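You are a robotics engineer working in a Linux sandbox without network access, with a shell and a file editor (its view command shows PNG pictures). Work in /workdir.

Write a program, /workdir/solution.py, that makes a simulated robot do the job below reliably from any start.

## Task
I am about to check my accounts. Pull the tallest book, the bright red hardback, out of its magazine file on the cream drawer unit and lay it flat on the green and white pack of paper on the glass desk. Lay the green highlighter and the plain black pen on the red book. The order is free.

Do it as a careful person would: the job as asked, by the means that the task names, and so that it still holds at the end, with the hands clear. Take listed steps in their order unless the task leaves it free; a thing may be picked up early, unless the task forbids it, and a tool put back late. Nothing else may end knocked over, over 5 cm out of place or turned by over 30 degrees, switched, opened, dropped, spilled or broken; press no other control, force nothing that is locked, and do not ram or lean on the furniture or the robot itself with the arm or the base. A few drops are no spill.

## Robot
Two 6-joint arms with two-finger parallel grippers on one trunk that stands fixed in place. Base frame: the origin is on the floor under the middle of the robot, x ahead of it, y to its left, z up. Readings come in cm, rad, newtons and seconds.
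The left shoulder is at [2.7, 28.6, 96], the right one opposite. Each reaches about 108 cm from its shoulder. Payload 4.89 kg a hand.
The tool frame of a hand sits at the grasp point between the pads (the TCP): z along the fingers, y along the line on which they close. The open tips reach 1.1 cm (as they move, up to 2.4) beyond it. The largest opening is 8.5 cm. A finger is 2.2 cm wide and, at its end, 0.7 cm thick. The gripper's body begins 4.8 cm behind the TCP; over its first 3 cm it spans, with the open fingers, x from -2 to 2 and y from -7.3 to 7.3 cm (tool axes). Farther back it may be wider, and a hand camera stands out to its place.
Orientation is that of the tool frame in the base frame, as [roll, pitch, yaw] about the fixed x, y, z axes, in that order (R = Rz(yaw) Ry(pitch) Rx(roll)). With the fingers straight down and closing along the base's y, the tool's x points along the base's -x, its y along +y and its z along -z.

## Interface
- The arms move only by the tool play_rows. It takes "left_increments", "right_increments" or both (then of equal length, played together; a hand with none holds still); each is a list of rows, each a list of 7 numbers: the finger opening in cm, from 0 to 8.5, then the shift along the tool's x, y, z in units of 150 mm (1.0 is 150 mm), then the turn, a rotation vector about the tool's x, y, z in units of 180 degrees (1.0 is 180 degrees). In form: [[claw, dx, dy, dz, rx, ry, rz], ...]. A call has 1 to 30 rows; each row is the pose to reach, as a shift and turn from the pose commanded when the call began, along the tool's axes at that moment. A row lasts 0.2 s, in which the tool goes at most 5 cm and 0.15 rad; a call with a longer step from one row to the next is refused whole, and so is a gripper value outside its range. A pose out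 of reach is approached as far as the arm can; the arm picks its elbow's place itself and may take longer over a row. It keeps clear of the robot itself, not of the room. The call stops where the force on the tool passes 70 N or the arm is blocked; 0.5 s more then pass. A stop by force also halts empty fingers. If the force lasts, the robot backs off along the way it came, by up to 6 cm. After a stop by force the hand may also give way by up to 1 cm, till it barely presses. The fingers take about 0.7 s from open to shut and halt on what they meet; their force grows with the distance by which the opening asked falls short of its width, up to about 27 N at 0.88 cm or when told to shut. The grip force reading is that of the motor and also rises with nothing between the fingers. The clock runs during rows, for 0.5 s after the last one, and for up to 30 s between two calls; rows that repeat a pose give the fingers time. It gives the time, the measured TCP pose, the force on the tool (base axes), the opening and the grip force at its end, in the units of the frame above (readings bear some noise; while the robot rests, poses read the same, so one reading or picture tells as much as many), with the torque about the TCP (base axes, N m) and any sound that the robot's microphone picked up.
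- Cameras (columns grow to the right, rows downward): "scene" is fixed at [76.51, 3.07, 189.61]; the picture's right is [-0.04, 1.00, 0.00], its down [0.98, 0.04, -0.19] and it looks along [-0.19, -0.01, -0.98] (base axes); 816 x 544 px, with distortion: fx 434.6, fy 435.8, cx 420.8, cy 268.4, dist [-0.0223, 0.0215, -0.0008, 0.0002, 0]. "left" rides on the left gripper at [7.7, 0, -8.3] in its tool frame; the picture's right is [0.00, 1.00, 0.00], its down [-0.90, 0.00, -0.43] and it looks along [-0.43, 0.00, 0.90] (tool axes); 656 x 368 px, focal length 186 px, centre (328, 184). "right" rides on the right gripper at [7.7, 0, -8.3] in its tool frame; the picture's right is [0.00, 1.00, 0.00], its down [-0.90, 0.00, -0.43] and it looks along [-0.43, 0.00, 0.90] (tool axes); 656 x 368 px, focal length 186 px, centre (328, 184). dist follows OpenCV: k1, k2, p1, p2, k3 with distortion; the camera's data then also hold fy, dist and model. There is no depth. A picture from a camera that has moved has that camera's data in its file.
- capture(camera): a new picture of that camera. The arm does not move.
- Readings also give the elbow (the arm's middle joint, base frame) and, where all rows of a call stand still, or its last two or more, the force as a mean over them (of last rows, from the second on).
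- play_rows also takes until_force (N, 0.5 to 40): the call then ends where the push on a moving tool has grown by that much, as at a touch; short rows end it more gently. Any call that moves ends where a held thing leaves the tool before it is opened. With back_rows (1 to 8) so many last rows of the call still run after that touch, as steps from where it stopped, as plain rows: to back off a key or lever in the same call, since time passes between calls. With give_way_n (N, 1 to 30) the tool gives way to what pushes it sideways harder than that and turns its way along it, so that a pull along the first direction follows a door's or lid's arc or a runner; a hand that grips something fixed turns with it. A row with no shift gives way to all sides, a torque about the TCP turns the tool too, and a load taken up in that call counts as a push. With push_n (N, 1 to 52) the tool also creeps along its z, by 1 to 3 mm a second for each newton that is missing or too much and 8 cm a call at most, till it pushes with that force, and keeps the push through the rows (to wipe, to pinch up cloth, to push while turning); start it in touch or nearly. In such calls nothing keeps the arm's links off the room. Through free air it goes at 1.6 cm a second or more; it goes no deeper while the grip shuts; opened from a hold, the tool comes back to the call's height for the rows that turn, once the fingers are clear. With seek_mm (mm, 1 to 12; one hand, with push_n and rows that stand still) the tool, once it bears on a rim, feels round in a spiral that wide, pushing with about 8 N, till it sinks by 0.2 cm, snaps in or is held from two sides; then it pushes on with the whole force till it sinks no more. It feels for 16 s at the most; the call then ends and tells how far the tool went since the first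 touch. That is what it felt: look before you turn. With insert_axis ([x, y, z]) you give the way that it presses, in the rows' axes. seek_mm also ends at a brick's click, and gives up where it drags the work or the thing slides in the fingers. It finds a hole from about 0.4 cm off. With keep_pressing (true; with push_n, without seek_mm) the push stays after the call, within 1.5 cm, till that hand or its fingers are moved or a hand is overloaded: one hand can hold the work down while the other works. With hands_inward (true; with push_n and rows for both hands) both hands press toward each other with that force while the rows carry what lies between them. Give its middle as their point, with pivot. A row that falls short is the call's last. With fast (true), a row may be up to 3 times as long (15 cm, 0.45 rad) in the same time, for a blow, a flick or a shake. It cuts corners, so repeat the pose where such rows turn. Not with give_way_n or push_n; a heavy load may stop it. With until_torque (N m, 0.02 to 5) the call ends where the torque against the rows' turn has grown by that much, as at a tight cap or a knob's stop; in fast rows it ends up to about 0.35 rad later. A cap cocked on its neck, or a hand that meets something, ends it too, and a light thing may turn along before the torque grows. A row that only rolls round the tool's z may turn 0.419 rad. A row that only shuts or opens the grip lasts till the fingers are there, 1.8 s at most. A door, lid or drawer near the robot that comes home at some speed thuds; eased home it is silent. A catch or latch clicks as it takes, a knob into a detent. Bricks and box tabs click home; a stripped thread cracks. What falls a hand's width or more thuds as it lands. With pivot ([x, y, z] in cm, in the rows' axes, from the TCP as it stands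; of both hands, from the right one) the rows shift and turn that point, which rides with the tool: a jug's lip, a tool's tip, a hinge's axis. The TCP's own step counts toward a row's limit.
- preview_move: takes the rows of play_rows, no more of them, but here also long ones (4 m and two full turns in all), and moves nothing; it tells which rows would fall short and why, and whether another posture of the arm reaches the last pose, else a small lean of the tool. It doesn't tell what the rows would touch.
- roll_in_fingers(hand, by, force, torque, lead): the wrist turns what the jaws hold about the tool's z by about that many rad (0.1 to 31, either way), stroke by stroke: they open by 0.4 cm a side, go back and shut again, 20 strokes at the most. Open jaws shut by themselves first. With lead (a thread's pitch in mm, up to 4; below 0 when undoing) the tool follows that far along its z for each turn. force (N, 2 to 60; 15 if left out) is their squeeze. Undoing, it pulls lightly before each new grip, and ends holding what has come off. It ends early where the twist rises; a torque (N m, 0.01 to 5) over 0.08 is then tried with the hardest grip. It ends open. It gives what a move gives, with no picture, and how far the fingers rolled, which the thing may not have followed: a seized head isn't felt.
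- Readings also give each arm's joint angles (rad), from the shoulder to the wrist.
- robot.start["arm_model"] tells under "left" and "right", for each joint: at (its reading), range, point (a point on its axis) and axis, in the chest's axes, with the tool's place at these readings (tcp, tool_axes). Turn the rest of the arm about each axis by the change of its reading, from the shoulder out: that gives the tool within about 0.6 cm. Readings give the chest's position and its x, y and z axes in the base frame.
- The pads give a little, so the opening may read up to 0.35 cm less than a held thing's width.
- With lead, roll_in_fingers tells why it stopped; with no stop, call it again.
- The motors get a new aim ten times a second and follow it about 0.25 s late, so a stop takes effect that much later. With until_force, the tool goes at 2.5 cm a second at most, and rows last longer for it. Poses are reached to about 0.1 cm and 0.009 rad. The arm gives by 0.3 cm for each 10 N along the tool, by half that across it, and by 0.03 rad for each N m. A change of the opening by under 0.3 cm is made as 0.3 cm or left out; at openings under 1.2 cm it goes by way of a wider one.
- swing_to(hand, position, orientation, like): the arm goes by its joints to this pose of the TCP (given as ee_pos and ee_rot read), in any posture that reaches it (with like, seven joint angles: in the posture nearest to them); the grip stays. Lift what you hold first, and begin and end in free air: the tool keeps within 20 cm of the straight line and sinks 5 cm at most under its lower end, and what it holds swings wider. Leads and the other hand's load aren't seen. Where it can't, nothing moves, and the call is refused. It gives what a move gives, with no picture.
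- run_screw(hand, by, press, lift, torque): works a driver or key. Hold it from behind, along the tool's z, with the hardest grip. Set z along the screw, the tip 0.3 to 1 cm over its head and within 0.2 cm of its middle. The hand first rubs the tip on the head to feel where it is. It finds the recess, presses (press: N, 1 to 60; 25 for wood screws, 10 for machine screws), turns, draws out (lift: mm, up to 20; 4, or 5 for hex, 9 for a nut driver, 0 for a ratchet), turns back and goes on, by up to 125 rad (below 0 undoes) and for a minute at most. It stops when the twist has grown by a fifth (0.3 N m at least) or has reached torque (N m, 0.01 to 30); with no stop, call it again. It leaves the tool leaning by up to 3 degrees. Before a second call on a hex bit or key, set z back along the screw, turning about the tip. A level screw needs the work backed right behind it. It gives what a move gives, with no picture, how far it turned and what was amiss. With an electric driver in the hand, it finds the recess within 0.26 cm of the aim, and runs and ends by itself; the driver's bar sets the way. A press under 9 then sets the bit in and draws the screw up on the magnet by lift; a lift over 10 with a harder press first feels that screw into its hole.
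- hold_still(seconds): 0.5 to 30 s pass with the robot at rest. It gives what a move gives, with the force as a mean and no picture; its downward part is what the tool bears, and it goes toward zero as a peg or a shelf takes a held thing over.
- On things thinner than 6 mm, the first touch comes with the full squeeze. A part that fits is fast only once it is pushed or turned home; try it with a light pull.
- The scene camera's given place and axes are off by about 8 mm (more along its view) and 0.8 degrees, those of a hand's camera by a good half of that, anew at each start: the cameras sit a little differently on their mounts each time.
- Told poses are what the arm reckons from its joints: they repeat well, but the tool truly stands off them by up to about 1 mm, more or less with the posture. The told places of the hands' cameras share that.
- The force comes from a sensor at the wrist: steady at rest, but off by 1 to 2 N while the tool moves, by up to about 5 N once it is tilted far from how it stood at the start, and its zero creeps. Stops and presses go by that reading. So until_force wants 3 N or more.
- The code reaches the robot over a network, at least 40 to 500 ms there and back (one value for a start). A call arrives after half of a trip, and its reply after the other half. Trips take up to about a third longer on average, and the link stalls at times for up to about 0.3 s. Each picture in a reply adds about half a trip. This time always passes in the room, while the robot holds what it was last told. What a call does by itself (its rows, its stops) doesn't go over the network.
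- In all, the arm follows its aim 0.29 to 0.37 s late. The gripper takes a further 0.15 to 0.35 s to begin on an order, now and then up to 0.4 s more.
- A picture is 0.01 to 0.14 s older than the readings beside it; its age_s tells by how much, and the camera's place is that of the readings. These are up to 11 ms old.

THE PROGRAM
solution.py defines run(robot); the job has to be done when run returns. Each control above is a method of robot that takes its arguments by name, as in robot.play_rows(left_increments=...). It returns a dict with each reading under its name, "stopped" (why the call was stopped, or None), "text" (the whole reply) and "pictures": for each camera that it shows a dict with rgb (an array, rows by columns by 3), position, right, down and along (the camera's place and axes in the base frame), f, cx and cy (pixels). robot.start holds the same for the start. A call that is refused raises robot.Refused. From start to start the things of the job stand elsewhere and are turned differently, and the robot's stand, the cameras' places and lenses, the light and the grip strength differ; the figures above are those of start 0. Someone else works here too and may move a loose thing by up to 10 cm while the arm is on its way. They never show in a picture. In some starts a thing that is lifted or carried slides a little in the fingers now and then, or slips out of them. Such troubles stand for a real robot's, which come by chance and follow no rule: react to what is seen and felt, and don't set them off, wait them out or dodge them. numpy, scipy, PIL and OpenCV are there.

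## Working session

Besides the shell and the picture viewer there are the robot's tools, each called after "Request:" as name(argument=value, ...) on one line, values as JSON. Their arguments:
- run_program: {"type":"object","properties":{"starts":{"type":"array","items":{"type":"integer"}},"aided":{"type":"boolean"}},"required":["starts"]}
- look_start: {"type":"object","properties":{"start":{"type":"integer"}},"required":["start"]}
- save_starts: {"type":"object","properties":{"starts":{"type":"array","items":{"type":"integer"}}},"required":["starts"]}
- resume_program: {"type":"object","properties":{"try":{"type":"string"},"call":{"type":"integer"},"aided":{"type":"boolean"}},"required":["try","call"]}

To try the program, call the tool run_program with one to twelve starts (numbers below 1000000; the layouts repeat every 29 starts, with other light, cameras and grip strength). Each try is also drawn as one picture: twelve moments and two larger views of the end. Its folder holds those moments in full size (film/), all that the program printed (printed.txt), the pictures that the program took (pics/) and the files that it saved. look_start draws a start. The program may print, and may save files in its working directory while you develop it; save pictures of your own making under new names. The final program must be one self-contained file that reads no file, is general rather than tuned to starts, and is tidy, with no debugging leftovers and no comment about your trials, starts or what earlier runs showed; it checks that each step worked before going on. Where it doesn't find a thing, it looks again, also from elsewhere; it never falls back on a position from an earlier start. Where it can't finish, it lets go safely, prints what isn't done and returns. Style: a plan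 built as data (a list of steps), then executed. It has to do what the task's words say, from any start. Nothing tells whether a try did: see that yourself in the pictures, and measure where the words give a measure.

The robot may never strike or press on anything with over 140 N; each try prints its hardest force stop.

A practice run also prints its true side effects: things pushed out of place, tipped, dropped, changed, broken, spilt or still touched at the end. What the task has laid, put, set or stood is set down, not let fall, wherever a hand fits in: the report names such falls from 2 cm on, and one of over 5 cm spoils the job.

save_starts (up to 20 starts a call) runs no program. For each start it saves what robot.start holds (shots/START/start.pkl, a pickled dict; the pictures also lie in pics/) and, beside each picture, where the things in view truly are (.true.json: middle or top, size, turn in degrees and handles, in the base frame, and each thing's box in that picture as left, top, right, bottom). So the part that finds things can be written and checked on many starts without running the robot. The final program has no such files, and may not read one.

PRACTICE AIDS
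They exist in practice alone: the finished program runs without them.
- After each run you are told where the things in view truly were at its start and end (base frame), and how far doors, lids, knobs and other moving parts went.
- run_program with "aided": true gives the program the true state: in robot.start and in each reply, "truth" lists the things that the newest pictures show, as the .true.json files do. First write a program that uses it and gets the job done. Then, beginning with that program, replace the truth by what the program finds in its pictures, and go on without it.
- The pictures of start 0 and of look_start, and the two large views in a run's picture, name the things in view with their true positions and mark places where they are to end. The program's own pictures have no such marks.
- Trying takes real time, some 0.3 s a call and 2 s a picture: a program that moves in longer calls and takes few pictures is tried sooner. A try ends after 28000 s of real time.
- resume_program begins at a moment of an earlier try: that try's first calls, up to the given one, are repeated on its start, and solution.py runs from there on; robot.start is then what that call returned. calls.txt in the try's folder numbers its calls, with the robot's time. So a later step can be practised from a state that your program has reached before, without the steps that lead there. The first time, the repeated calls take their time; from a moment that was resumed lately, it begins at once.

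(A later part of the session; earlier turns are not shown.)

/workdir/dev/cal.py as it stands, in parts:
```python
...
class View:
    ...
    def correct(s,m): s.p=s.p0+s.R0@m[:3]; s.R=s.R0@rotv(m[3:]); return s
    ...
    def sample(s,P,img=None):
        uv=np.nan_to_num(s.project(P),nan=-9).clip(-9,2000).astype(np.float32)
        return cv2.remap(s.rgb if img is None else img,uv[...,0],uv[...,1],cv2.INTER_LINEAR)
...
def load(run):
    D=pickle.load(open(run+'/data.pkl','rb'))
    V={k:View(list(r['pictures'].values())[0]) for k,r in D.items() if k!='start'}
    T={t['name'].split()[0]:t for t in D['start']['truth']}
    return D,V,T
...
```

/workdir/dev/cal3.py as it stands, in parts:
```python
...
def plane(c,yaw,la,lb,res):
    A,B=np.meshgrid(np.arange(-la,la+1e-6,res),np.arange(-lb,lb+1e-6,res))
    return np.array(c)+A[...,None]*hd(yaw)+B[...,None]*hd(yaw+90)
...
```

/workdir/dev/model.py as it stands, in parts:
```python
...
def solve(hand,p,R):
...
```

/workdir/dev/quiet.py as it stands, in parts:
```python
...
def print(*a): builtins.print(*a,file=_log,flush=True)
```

View /workdir/v/a.jpg

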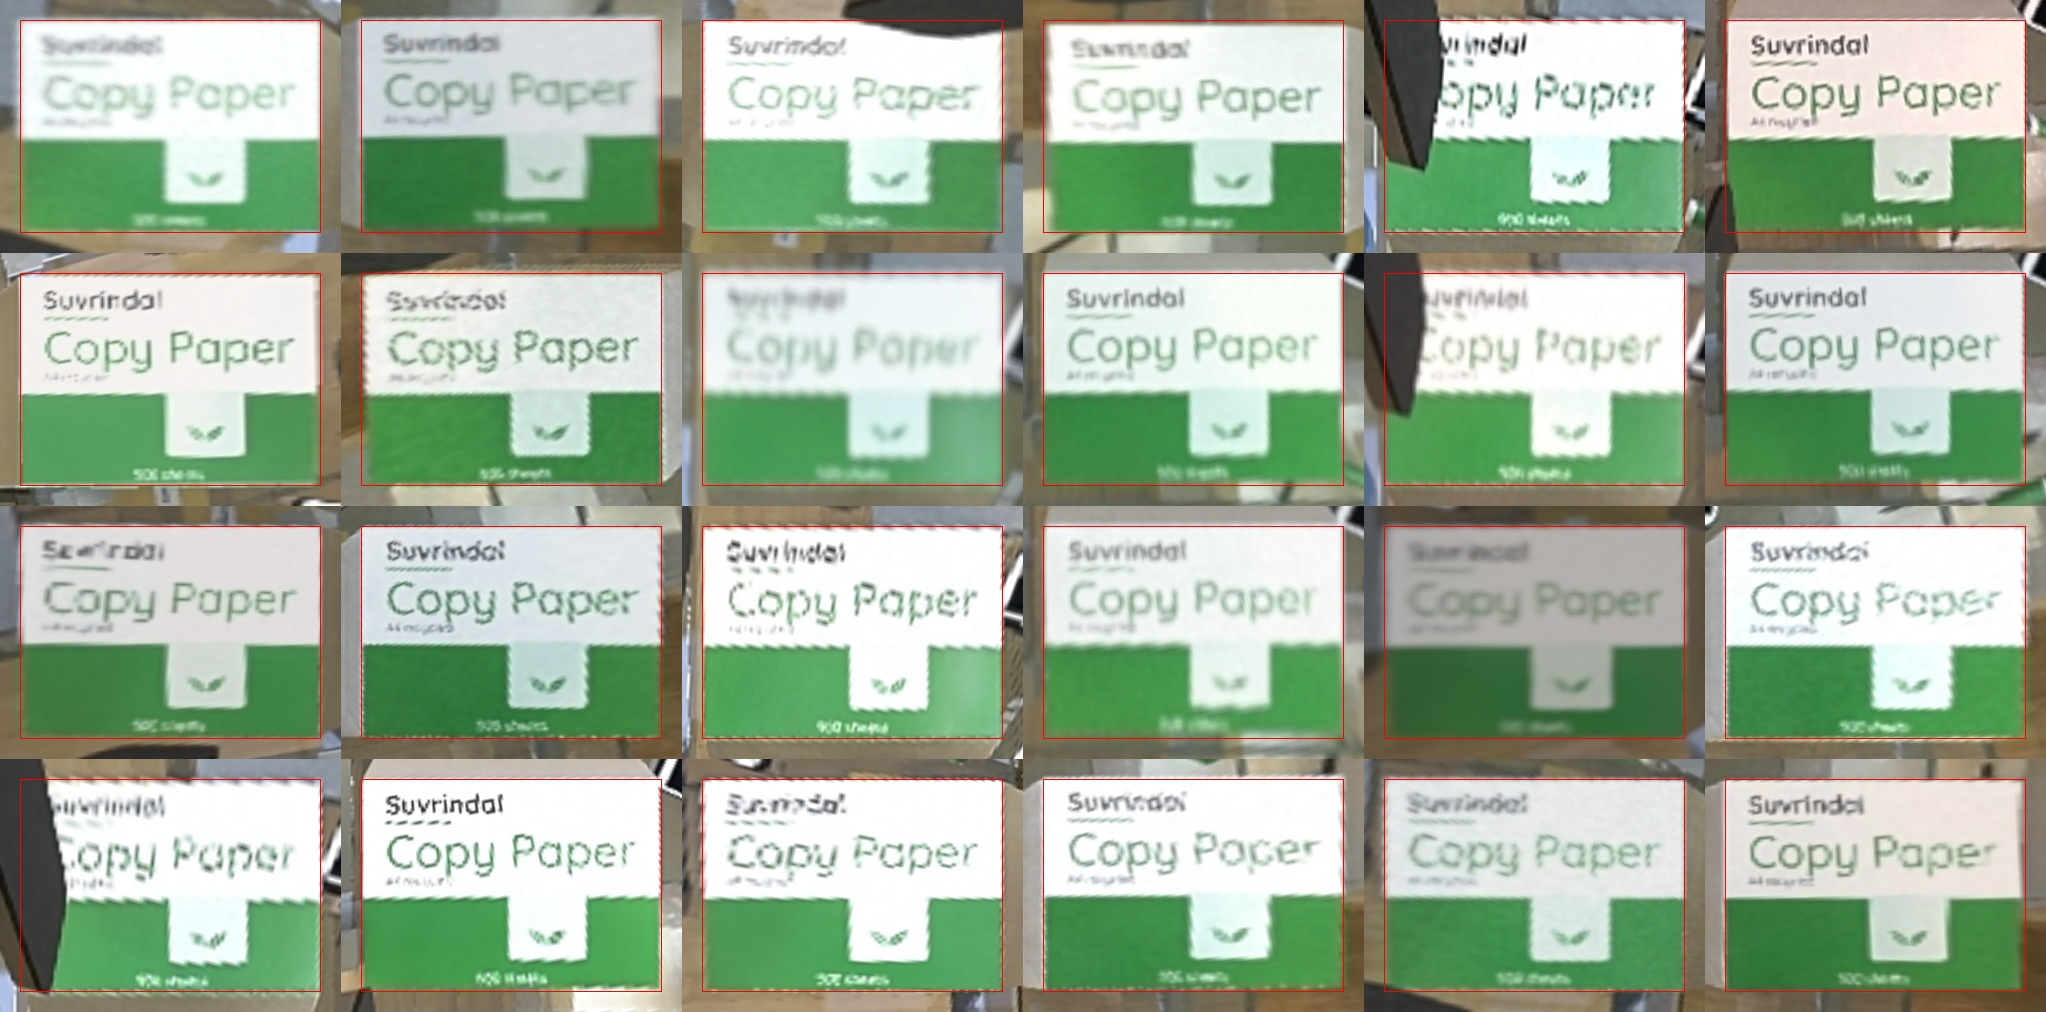

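```bash
cd /workdir/dev; cat > o1.py <<'E'
from cal3 import *
C=pickle.load(open('cal.pkl','rb')); rows=[]
for run in sorted(C)[:12]:
    D,V,T=load(run); ims=[]
    for k,v in V.items():
        if k[0]=='L': v.correct(C[run][1])
        elif k!='scene': v.correct(C[run][0])
    b=T['red']; 
    for k in('book','R2','R3'):
        ims.append(V[k].sample(plane(np.r_[b['centre'][:2],103.6],b['yaw'],14,4,.1)))
    for n,k,z in(('plain','plain',69.6),('plain','R2',69.6),('highlighter','highl',80.85),('highlighter','R3',80.85),('highlighter','scene',80.85)):
        t=T[n]; ims.append(V[k].sample(plane(np.r_[t['centre'][:2],z],t['yaw'],9,4,.1)))
    rows.append(np.hstack(ims)); print(run,b['centre'],b['yaw'],b['tilt'])
cv2.imwrite('../v/a.jpg',np.vstack(rows)[...,::-1],[1,95])
E
python3 o1.py
```

```text
../runs/009_start12 [89.0, -12.8, 86.4] 0.0 90
../runs/009_start13 [89.0, -7.8, 86.4] 0.0 90
../runs/009_start14 [89.0, -7.8, 86.4] 0.0 90
../runs/009_start15 [89.0, -7.8, 86.4] 0.0 90
../runs/009_start16 [94.0, -7.8, 86.4] 0.0 90
../runs/009_start17 [89.0, -7.8, 86.4] 0.0 90
../runs/009_start18 [89.0, -7.8, 86.4] 0.0 90
../runs/009_start19 [94.0, -12.8, 86.4] 0.0 90
../runs/009_start20 [89.0, -12.8, 86.4] 0.0 90
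../runs/009_start21 [89.0, -2.8, 86.4] 0.0 90
../runs/009_start23 [89.0, -7.8, 86.4] 0.0 90
../runs/009_start24 [89.0, -7.8, 86.4] 0.0 90
```

View /workdir/v/a.jpg

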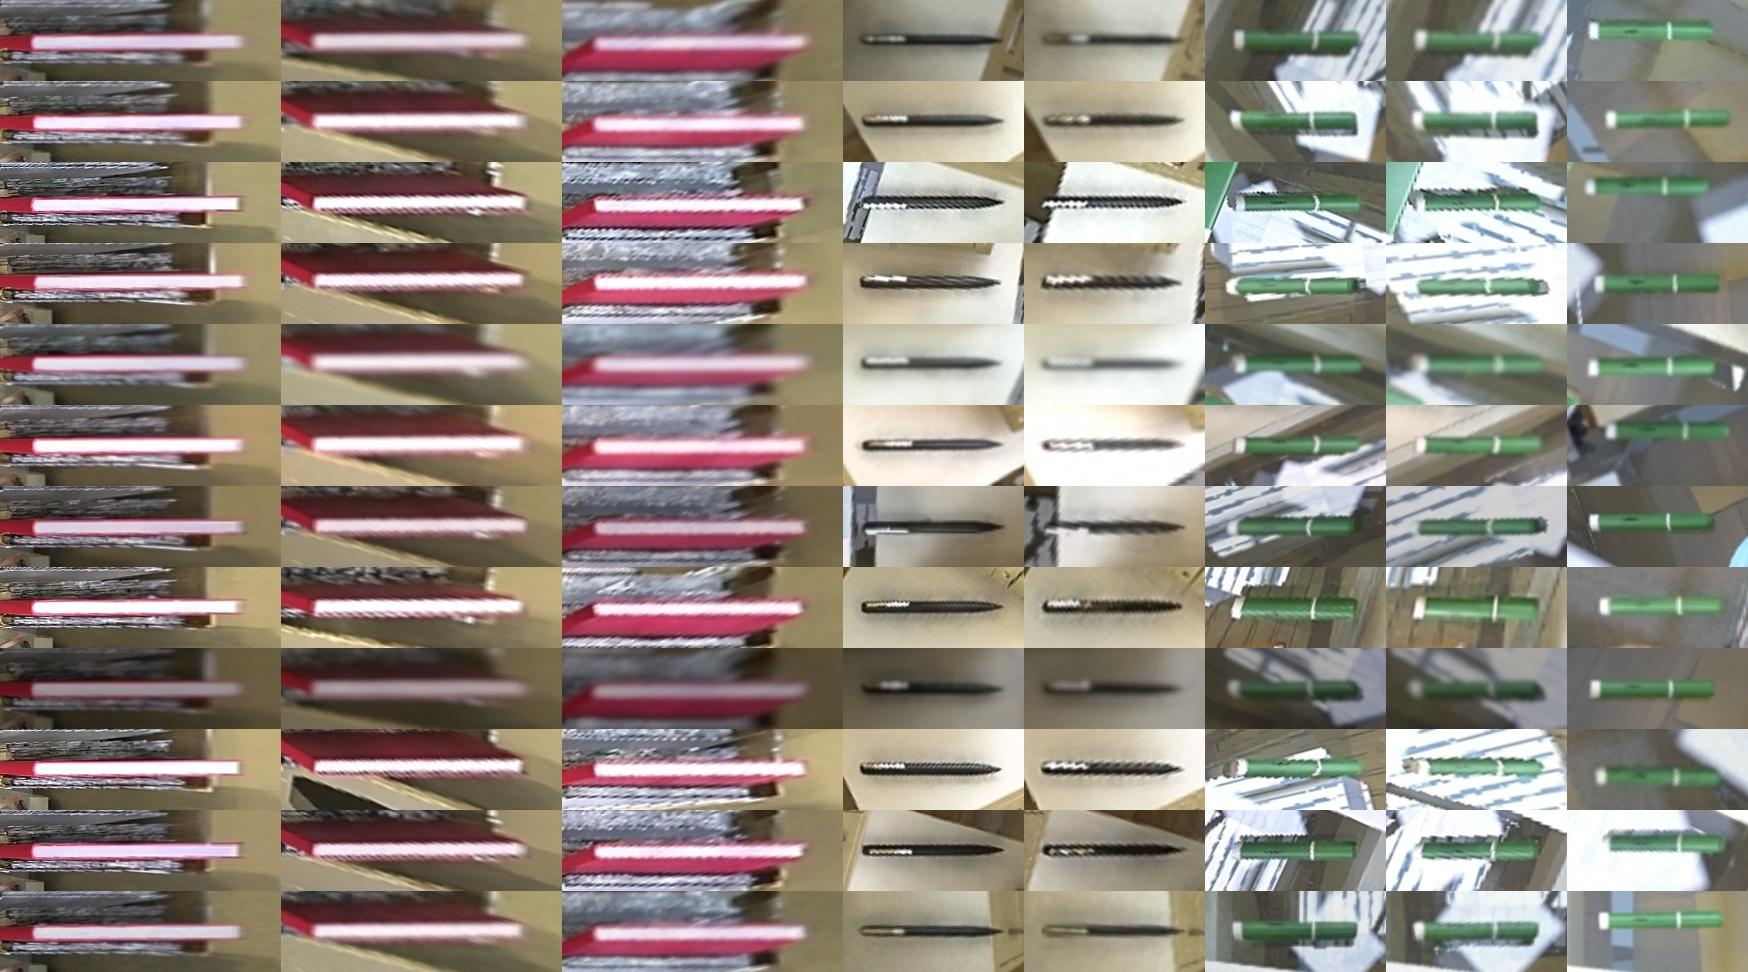

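```bash
cd /workdir/dev; cat > o2.py <<'E'
from cal3 import *
C=pickle.load(open('cal.pkl','rb')); ims=[]
def o(run,k,z,x0=50,x1=110,y0=-35,y1=35):
    run='../runs/009_start%d'%run; D,V,T=load(run); v=V[k].correct(C[run][k[0]=='L']); off=np.array(T['red']['centre'])-[89,-7.8,86.4]
    X,Y=np.meshgrid(np.arange(x0,x1,.11),np.arange(y0,y1,.11),indexing='ij'); im=v.sample(np.dstack([X,Y,X*0+z])+off)[...,::-1].copy(); ov=im.copy()
    for x in range(x0,x1,5): cv2.line(ov,(0,int((x-x0)/.11)),(999,int((x-x0)/.11)),(255,255,0),1); cv2.putText(im,str(x),(0,int((x-x0)/.11)+12),0,.45,(0,0,255),1)
    for y in range(y0,y1,5): cv2.line(ov,(int((y-y0)/.11),0),(int((y-y0)/.11),999),(255,255,0),1); cv2.putText(im,str(y),(int((y-y0)/.11),25),0,.45,(0,0,255),1)
    im=cv2.addWeighted(im,.75,ov,.25,0); cv2.putText(im,f'{k} z={z}',(450,60),0,.7,(255,0,255),2); ims.append(im)
o(17,'plain',69);o(17,'R2',69);o(17,'R0',69);o(17,'R2',80);o(17,'R3',80);o(17,'R0',80)
cv2.imwrite('../v/a.jpg',np.vstack([np.hstack(ims[:3]),np.hstack(ims[3:])]),[1,92])
E
python3 o2.py; cd ..; python3 - <<'E'
import json,numpy as np,glob
for s in range(29):
    T={}
    for f in glob.glob(f'shots/{s}/pics/*.true.json'):
        j=json.load(open(f)); j=j if isinstance(j,list) else j.get('things',j)
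        for t in j: T[t['name'].split()[0]]=t
    o=np.array(T['red']['centre'][:2])-[89,-7.8]
    print(s,o.round(0),*[f"{n[:4]} {(np.array(T[n]['centre'][:2])-o).round(1)} {T[n]['yaw']:.0f}" if n in T else n+' ?' for n in('ream','plain','highlighter')])
E
```

```text
0 [0. 0.] ream [50. 18.] 0 plai [ 68.9 -19.1] 73 high [81.4  7.2] 51
1 [0. 5.] ream [53.2  8.9] -90 plai [ 65.3 -16.3] 82 high [75.1  2.3] 158
2 [ 0. -5.] ream [52.3 12.5] -82 plai [ 63.4 -11.7] -65 high [73.  -0.5] 172
3 [0. 0.] ream [53.2 17.9] 92 plai [ 66.5 -23.9] 161 high [76.3  8.1] -88
4 [5. 5.] ream [50. 18.] 0 plai [ 65.9 -13.6] -141 high [81.   2.4] -72
5 [5. 5.] ream [50. 18.] 0 plai [ 69.  -17.9] 157 high [77.7  9.5] 117
6 [ 5. -5.] ream [50. 18.] 0 plai [67.5 -7.6] -82 high [76.4  2.1] 121
7 [ 5. -5.] ream [51.5 16.5] 91 plai [ 66.8 -15.7] -56 high [75.6  7.4] 16
8 [0. 0.] ream [50. 18.] 0 plai [ 66.2 -11.6] 37 high [74.3  2.7] 151
9 [0. 0.] ream [50.   6.3] 179 plai [70.6 -7.5] -87 high [81.1 11.1] -104
10 [ 5. -5.] ream [50. 18.] 0 plai [67.9 -6.3] -143 high [66.   1.5] 142
11 [ 0. -5.] ream [50. 18.] 0 plai [67.1 -8.1] 93 high [64.   0.3] -20
12 [ 0. -5.] ream [52.  14.5] -84 plai [ 66.1 -13.2] 160 high [73.1 10.3] 63
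13 [0. 0.] ream [49.3 13.3] 92 plai [ 67.7 -22.5] 121 high [71.5 11. ] 122
14 [0. 0.] ream [50. 18.] 0 plai [64.2 -7.5] -107 high [73.  11.8] -22
15 [0. 0.] ream [49.5 10.5] 73 plai [ 73.1 -10.5] 82 high [78.6 12.3] -175
16 [5. 0.] ream [50. 18.] 0 plai [ 68.4 -10.2] 65 high [70.6  2.4] -20
17 [0. 0.] ream [50. 18.] 0 plai [69.1 -8. ] 30 high [68.   0.9] 23
18 [0. 0.] ream [49.4 14.2] -100 plai [71.5 -7.5] -91 high [75.1 10.4] -160
19 [ 5. -5.] ream [50. 18.] 0 plai [ 71.2 -20.3] 58 high [83.9  4.9] -108
20 [ 0. -5.] ream [51.  14.9] -101 plai [ 70.4 -13.5] 98 high [75.4 10.6] 151
21 [0. 5.] ream [50. 18.] 0 plai [ 66.  -21.1] 116 high [79.9 13.2] 14
22 [0. 0.] ream [50. 18.] 0 plai [ 68.2 -21.7] -96 high [73.4  2.8] -107
23 [0. 0.] ream [52.7 10.5] -92 plai [ 67.6 -26.3] -16 high [69.7  8.1] -114
24 [0. 0.] ream [51.7 10. ] -84 plai [ 66.1 -23.8] -176 high [68.   9.4] 89
25 [ 5. -5.] ream [50. 18.] 0 plai [ 63.2 -11.2] -119 high [74.7  4. ] 69
26 [0. 5.] ream [50. 18.] 0 plai [ 68.8 -20.5] -126 high [73.9  9. ] -139
27 [0. 0.] ream [50. 18.] 0 plai [ 69.  -19.1] -151 high [76.1 14.1] 10
28 [0. 5.] ream [50. 18.] 0 plai [ 67.4 -12.4] -33 high [79.   8.5] 52
```

View /workdir/v/a.jpg

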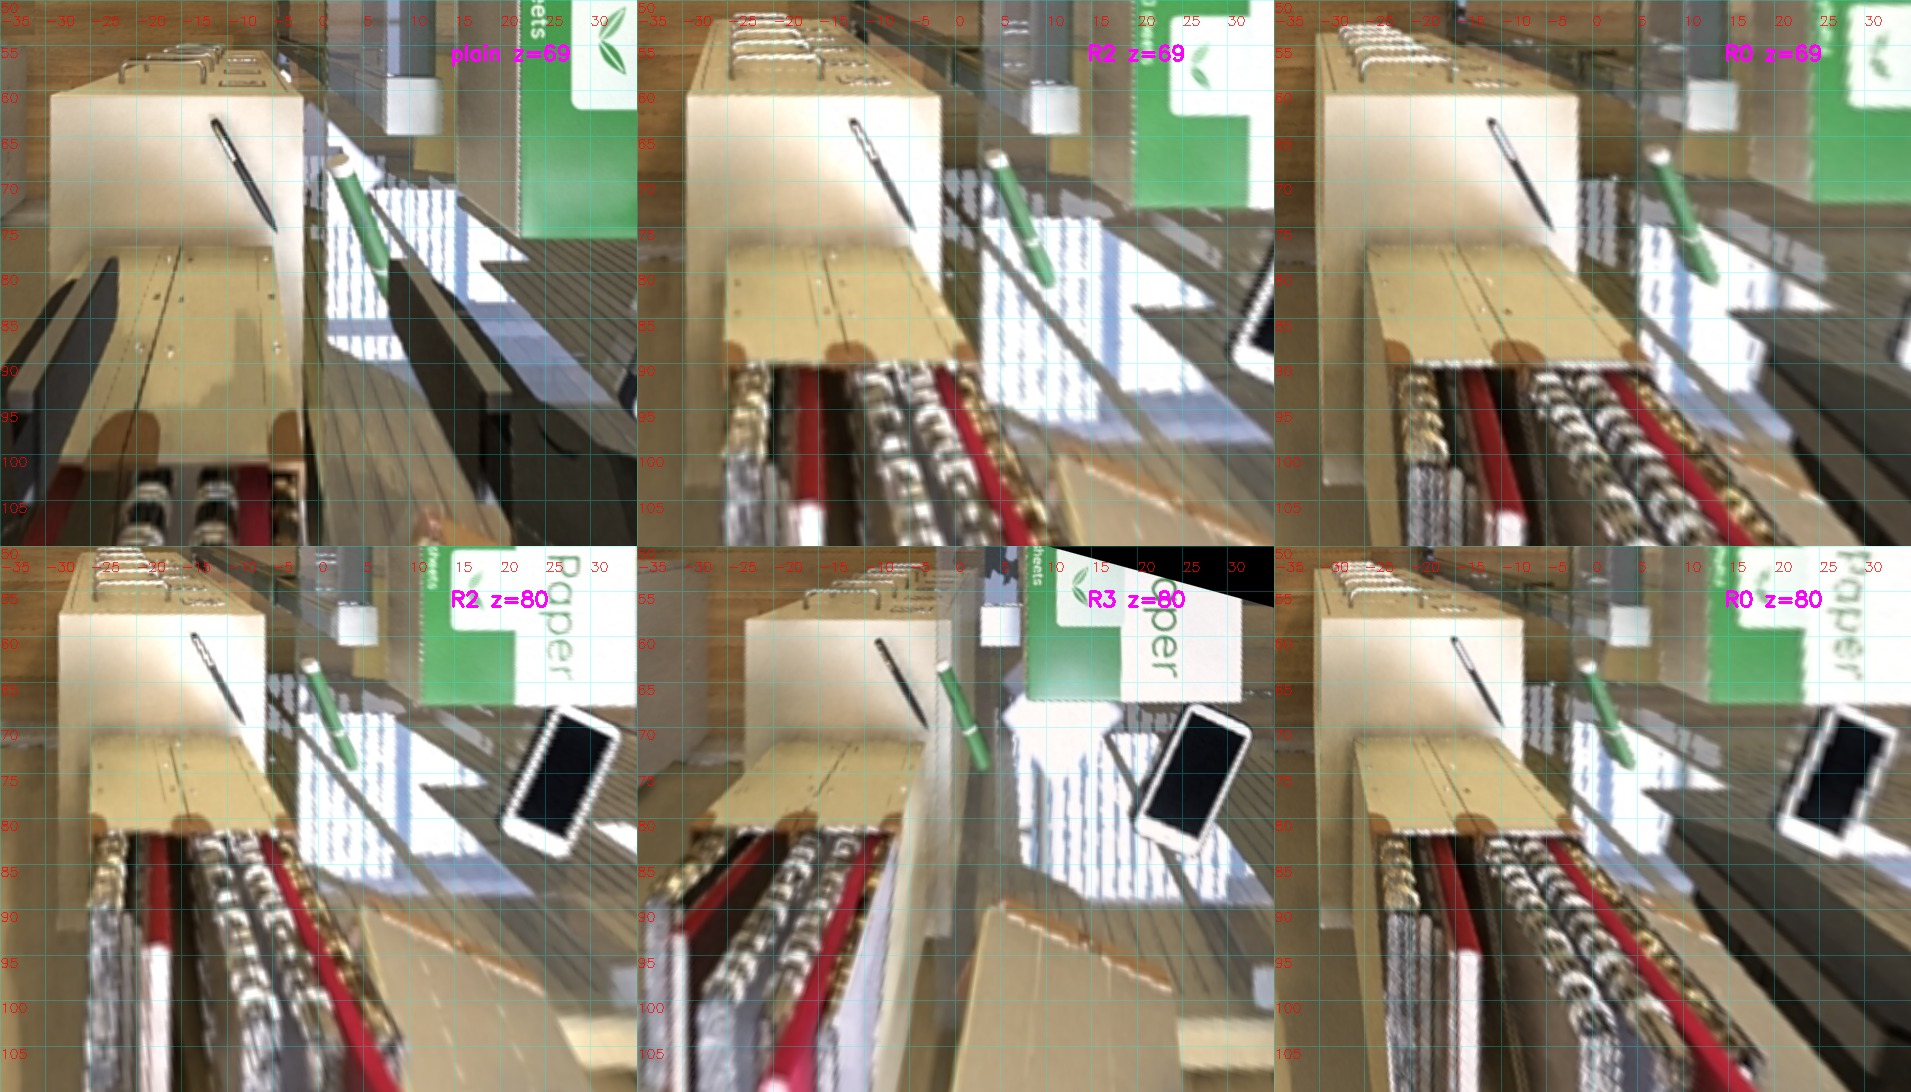

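```bash
cd /workdir/dev; cat > o3.py <<'E'
from cal3 import *
C=pickle.load(open('cal.pkl','rb')); run='../runs/009_start17'; D,V,T=load(run); ims=[]
for k in('R2','R3','book','R1'):
    v=V[k].correct(C[run][0]); im=cv2.resize(v.rgb[:,:330,::-1],None,fx=1.5,fy=1.5)
    for x in range(0,330,50): cv2.putText(im,'|%d'%x,(int(x*1.5),12),0,.45,(0,0,255),1)
    for y in range(0,368,50): cv2.putText(im,'_%d'%y,(0,int(y*1.5)),0,.45,(0,0,255),1)
    ims.append(im)
cv2.imwrite('../v/a.jpg',np.hstack(ims))
E
python3 o3.py; head -c 1500 ../runs/008_start2/calls.txt; ls ../runs/008_start2 ../runs/008_start2/pics | head -40
```

```text
1 4.0 s play_rows
2 6.4 s play_rows
3 8.2 s play_rows
4 8.3 s capture
5 10.3 s play_rows
6 10.4 s capture
7 12.2 s play_rows
8 14.2 s play_rows
9 17.2 s play_rows
10 20.7 s play_rows
11 20.8 s capture
12 27.1 s play_rows
13 29.9 s play_rows
14 30.0 s capture
15 30.2 s capture
16 32.2 s play_rows
17 36.1 s play_rows
18 37.9 s play_rows
19 38.1 s capture
20 38.2 s capture
21 40.0 s play_rows
22 44.3 s play_rows
23 44.4 s capture
24 45.6 s play_rows
25 48.1 s play_rows
26 50.7 s play_rows
27 50.8 s capture
28 51.0 s capture
29 54.0 s play_rows
30 54.1 s capture
31 54.2 s capture
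32 54.4 s capture
33 57.4 s play_rows
34 57.5 s capture
35 57.7 s capture
36 57.9 s capture
37 60.9 s play_rows
38 61.0 s capture
39 61.2 s capture
40 61.3 s capture
41 64.0 s play_rows
42 65.1 s play_rows
43 65.2 s capture
../runs/008_start2:
a.pkl
b.pkl
c.pkl
calls.txt
d.pkl
e.pkl
f.pkl
film
film.png
g.pkl
h.pkl
i.pkl
j.pkl
k-1.pkl
k16.pkl
k7.pkl
l-1.pkl
l16.pkl
l7.pkl
log.txt
m.pkl
pics
printed.txt
r-1.pkl
r16.pkl
r7.pkl
solution.py

../runs/008_start2/pics:
000_left.json
000_left.png
000_right.json
000_right.png
000_scene.json
000_scene.png
005_right.json
005_right.png
007_right.json
007_right.png
```

View /workdir/v/a.jpg

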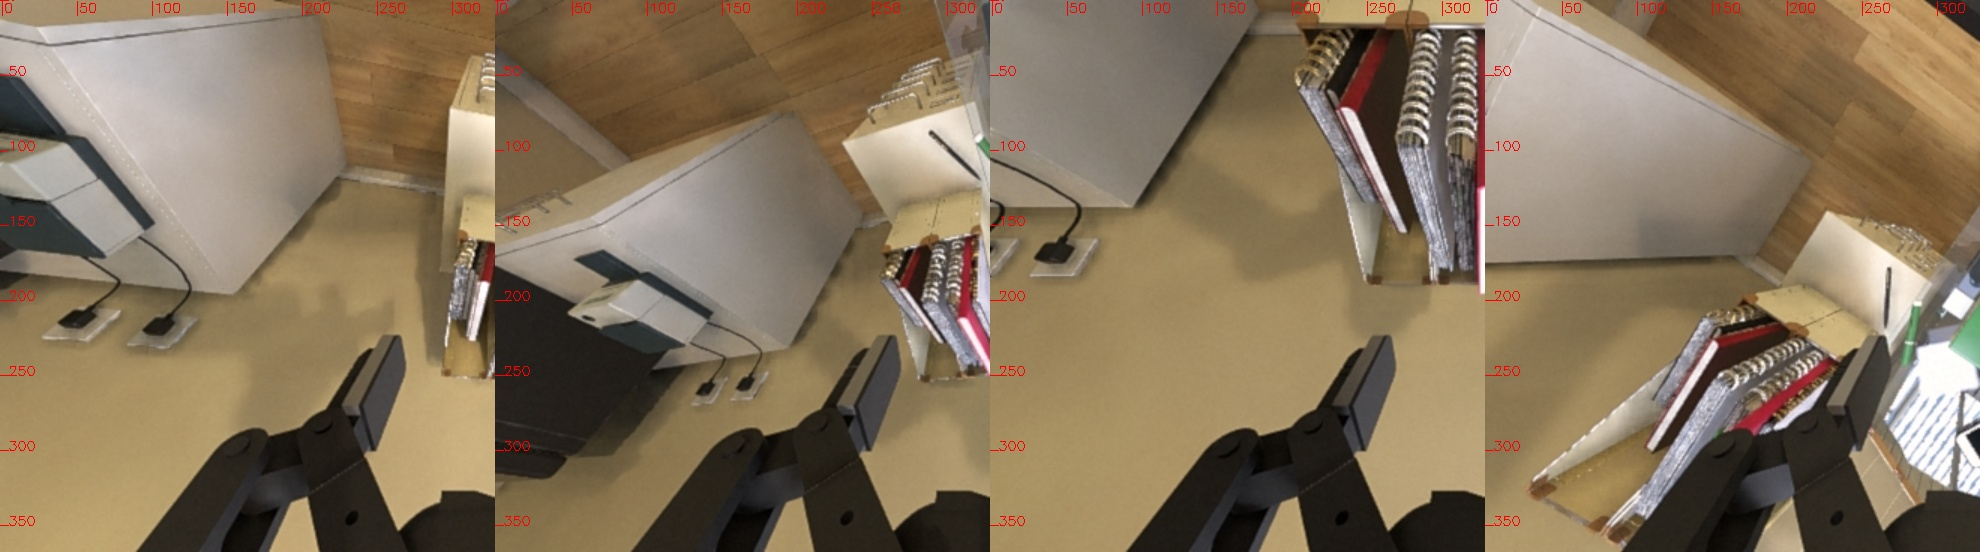

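```bash
cd /workdir/dev; python3 - <<'E'
from cal3 import *
C=pickle.load(open('cal.pkl','rb')); run='../runs/009_start17'; D,V,T=load(run)
def tri(obs):
    A=np.zeros((3,3));b=np.zeros(3)
    for k,uv in obs:
        v=V[k].correct(C[run][0]); d=v.R@np.r_[(np.array(uv)-v.c)/v.f,1]; d/=np.linalg.norm(d); M=np.eye(3)-np.outer(d,d); A+=M; b+=M@v.p
    return np.linalg.solve(A,b)
print(tri([('R2',(32,29)),('R3',(62,150))]),tri([('R2',(156,195)),('R3',(193,233)),('book',(97,138))]),tri([('R2',(214,9)),('R3',(198,74)),('R1',(217,103))]),tri([('R2',(44,117)),('R3',(94,208))]))
E
```

```text
[ 57.76 -76.08  84.17] [110.4  -81.38  79.92] [ 57.62 -74.41  12.39] [ 73.06 -79.41  91.24]
```

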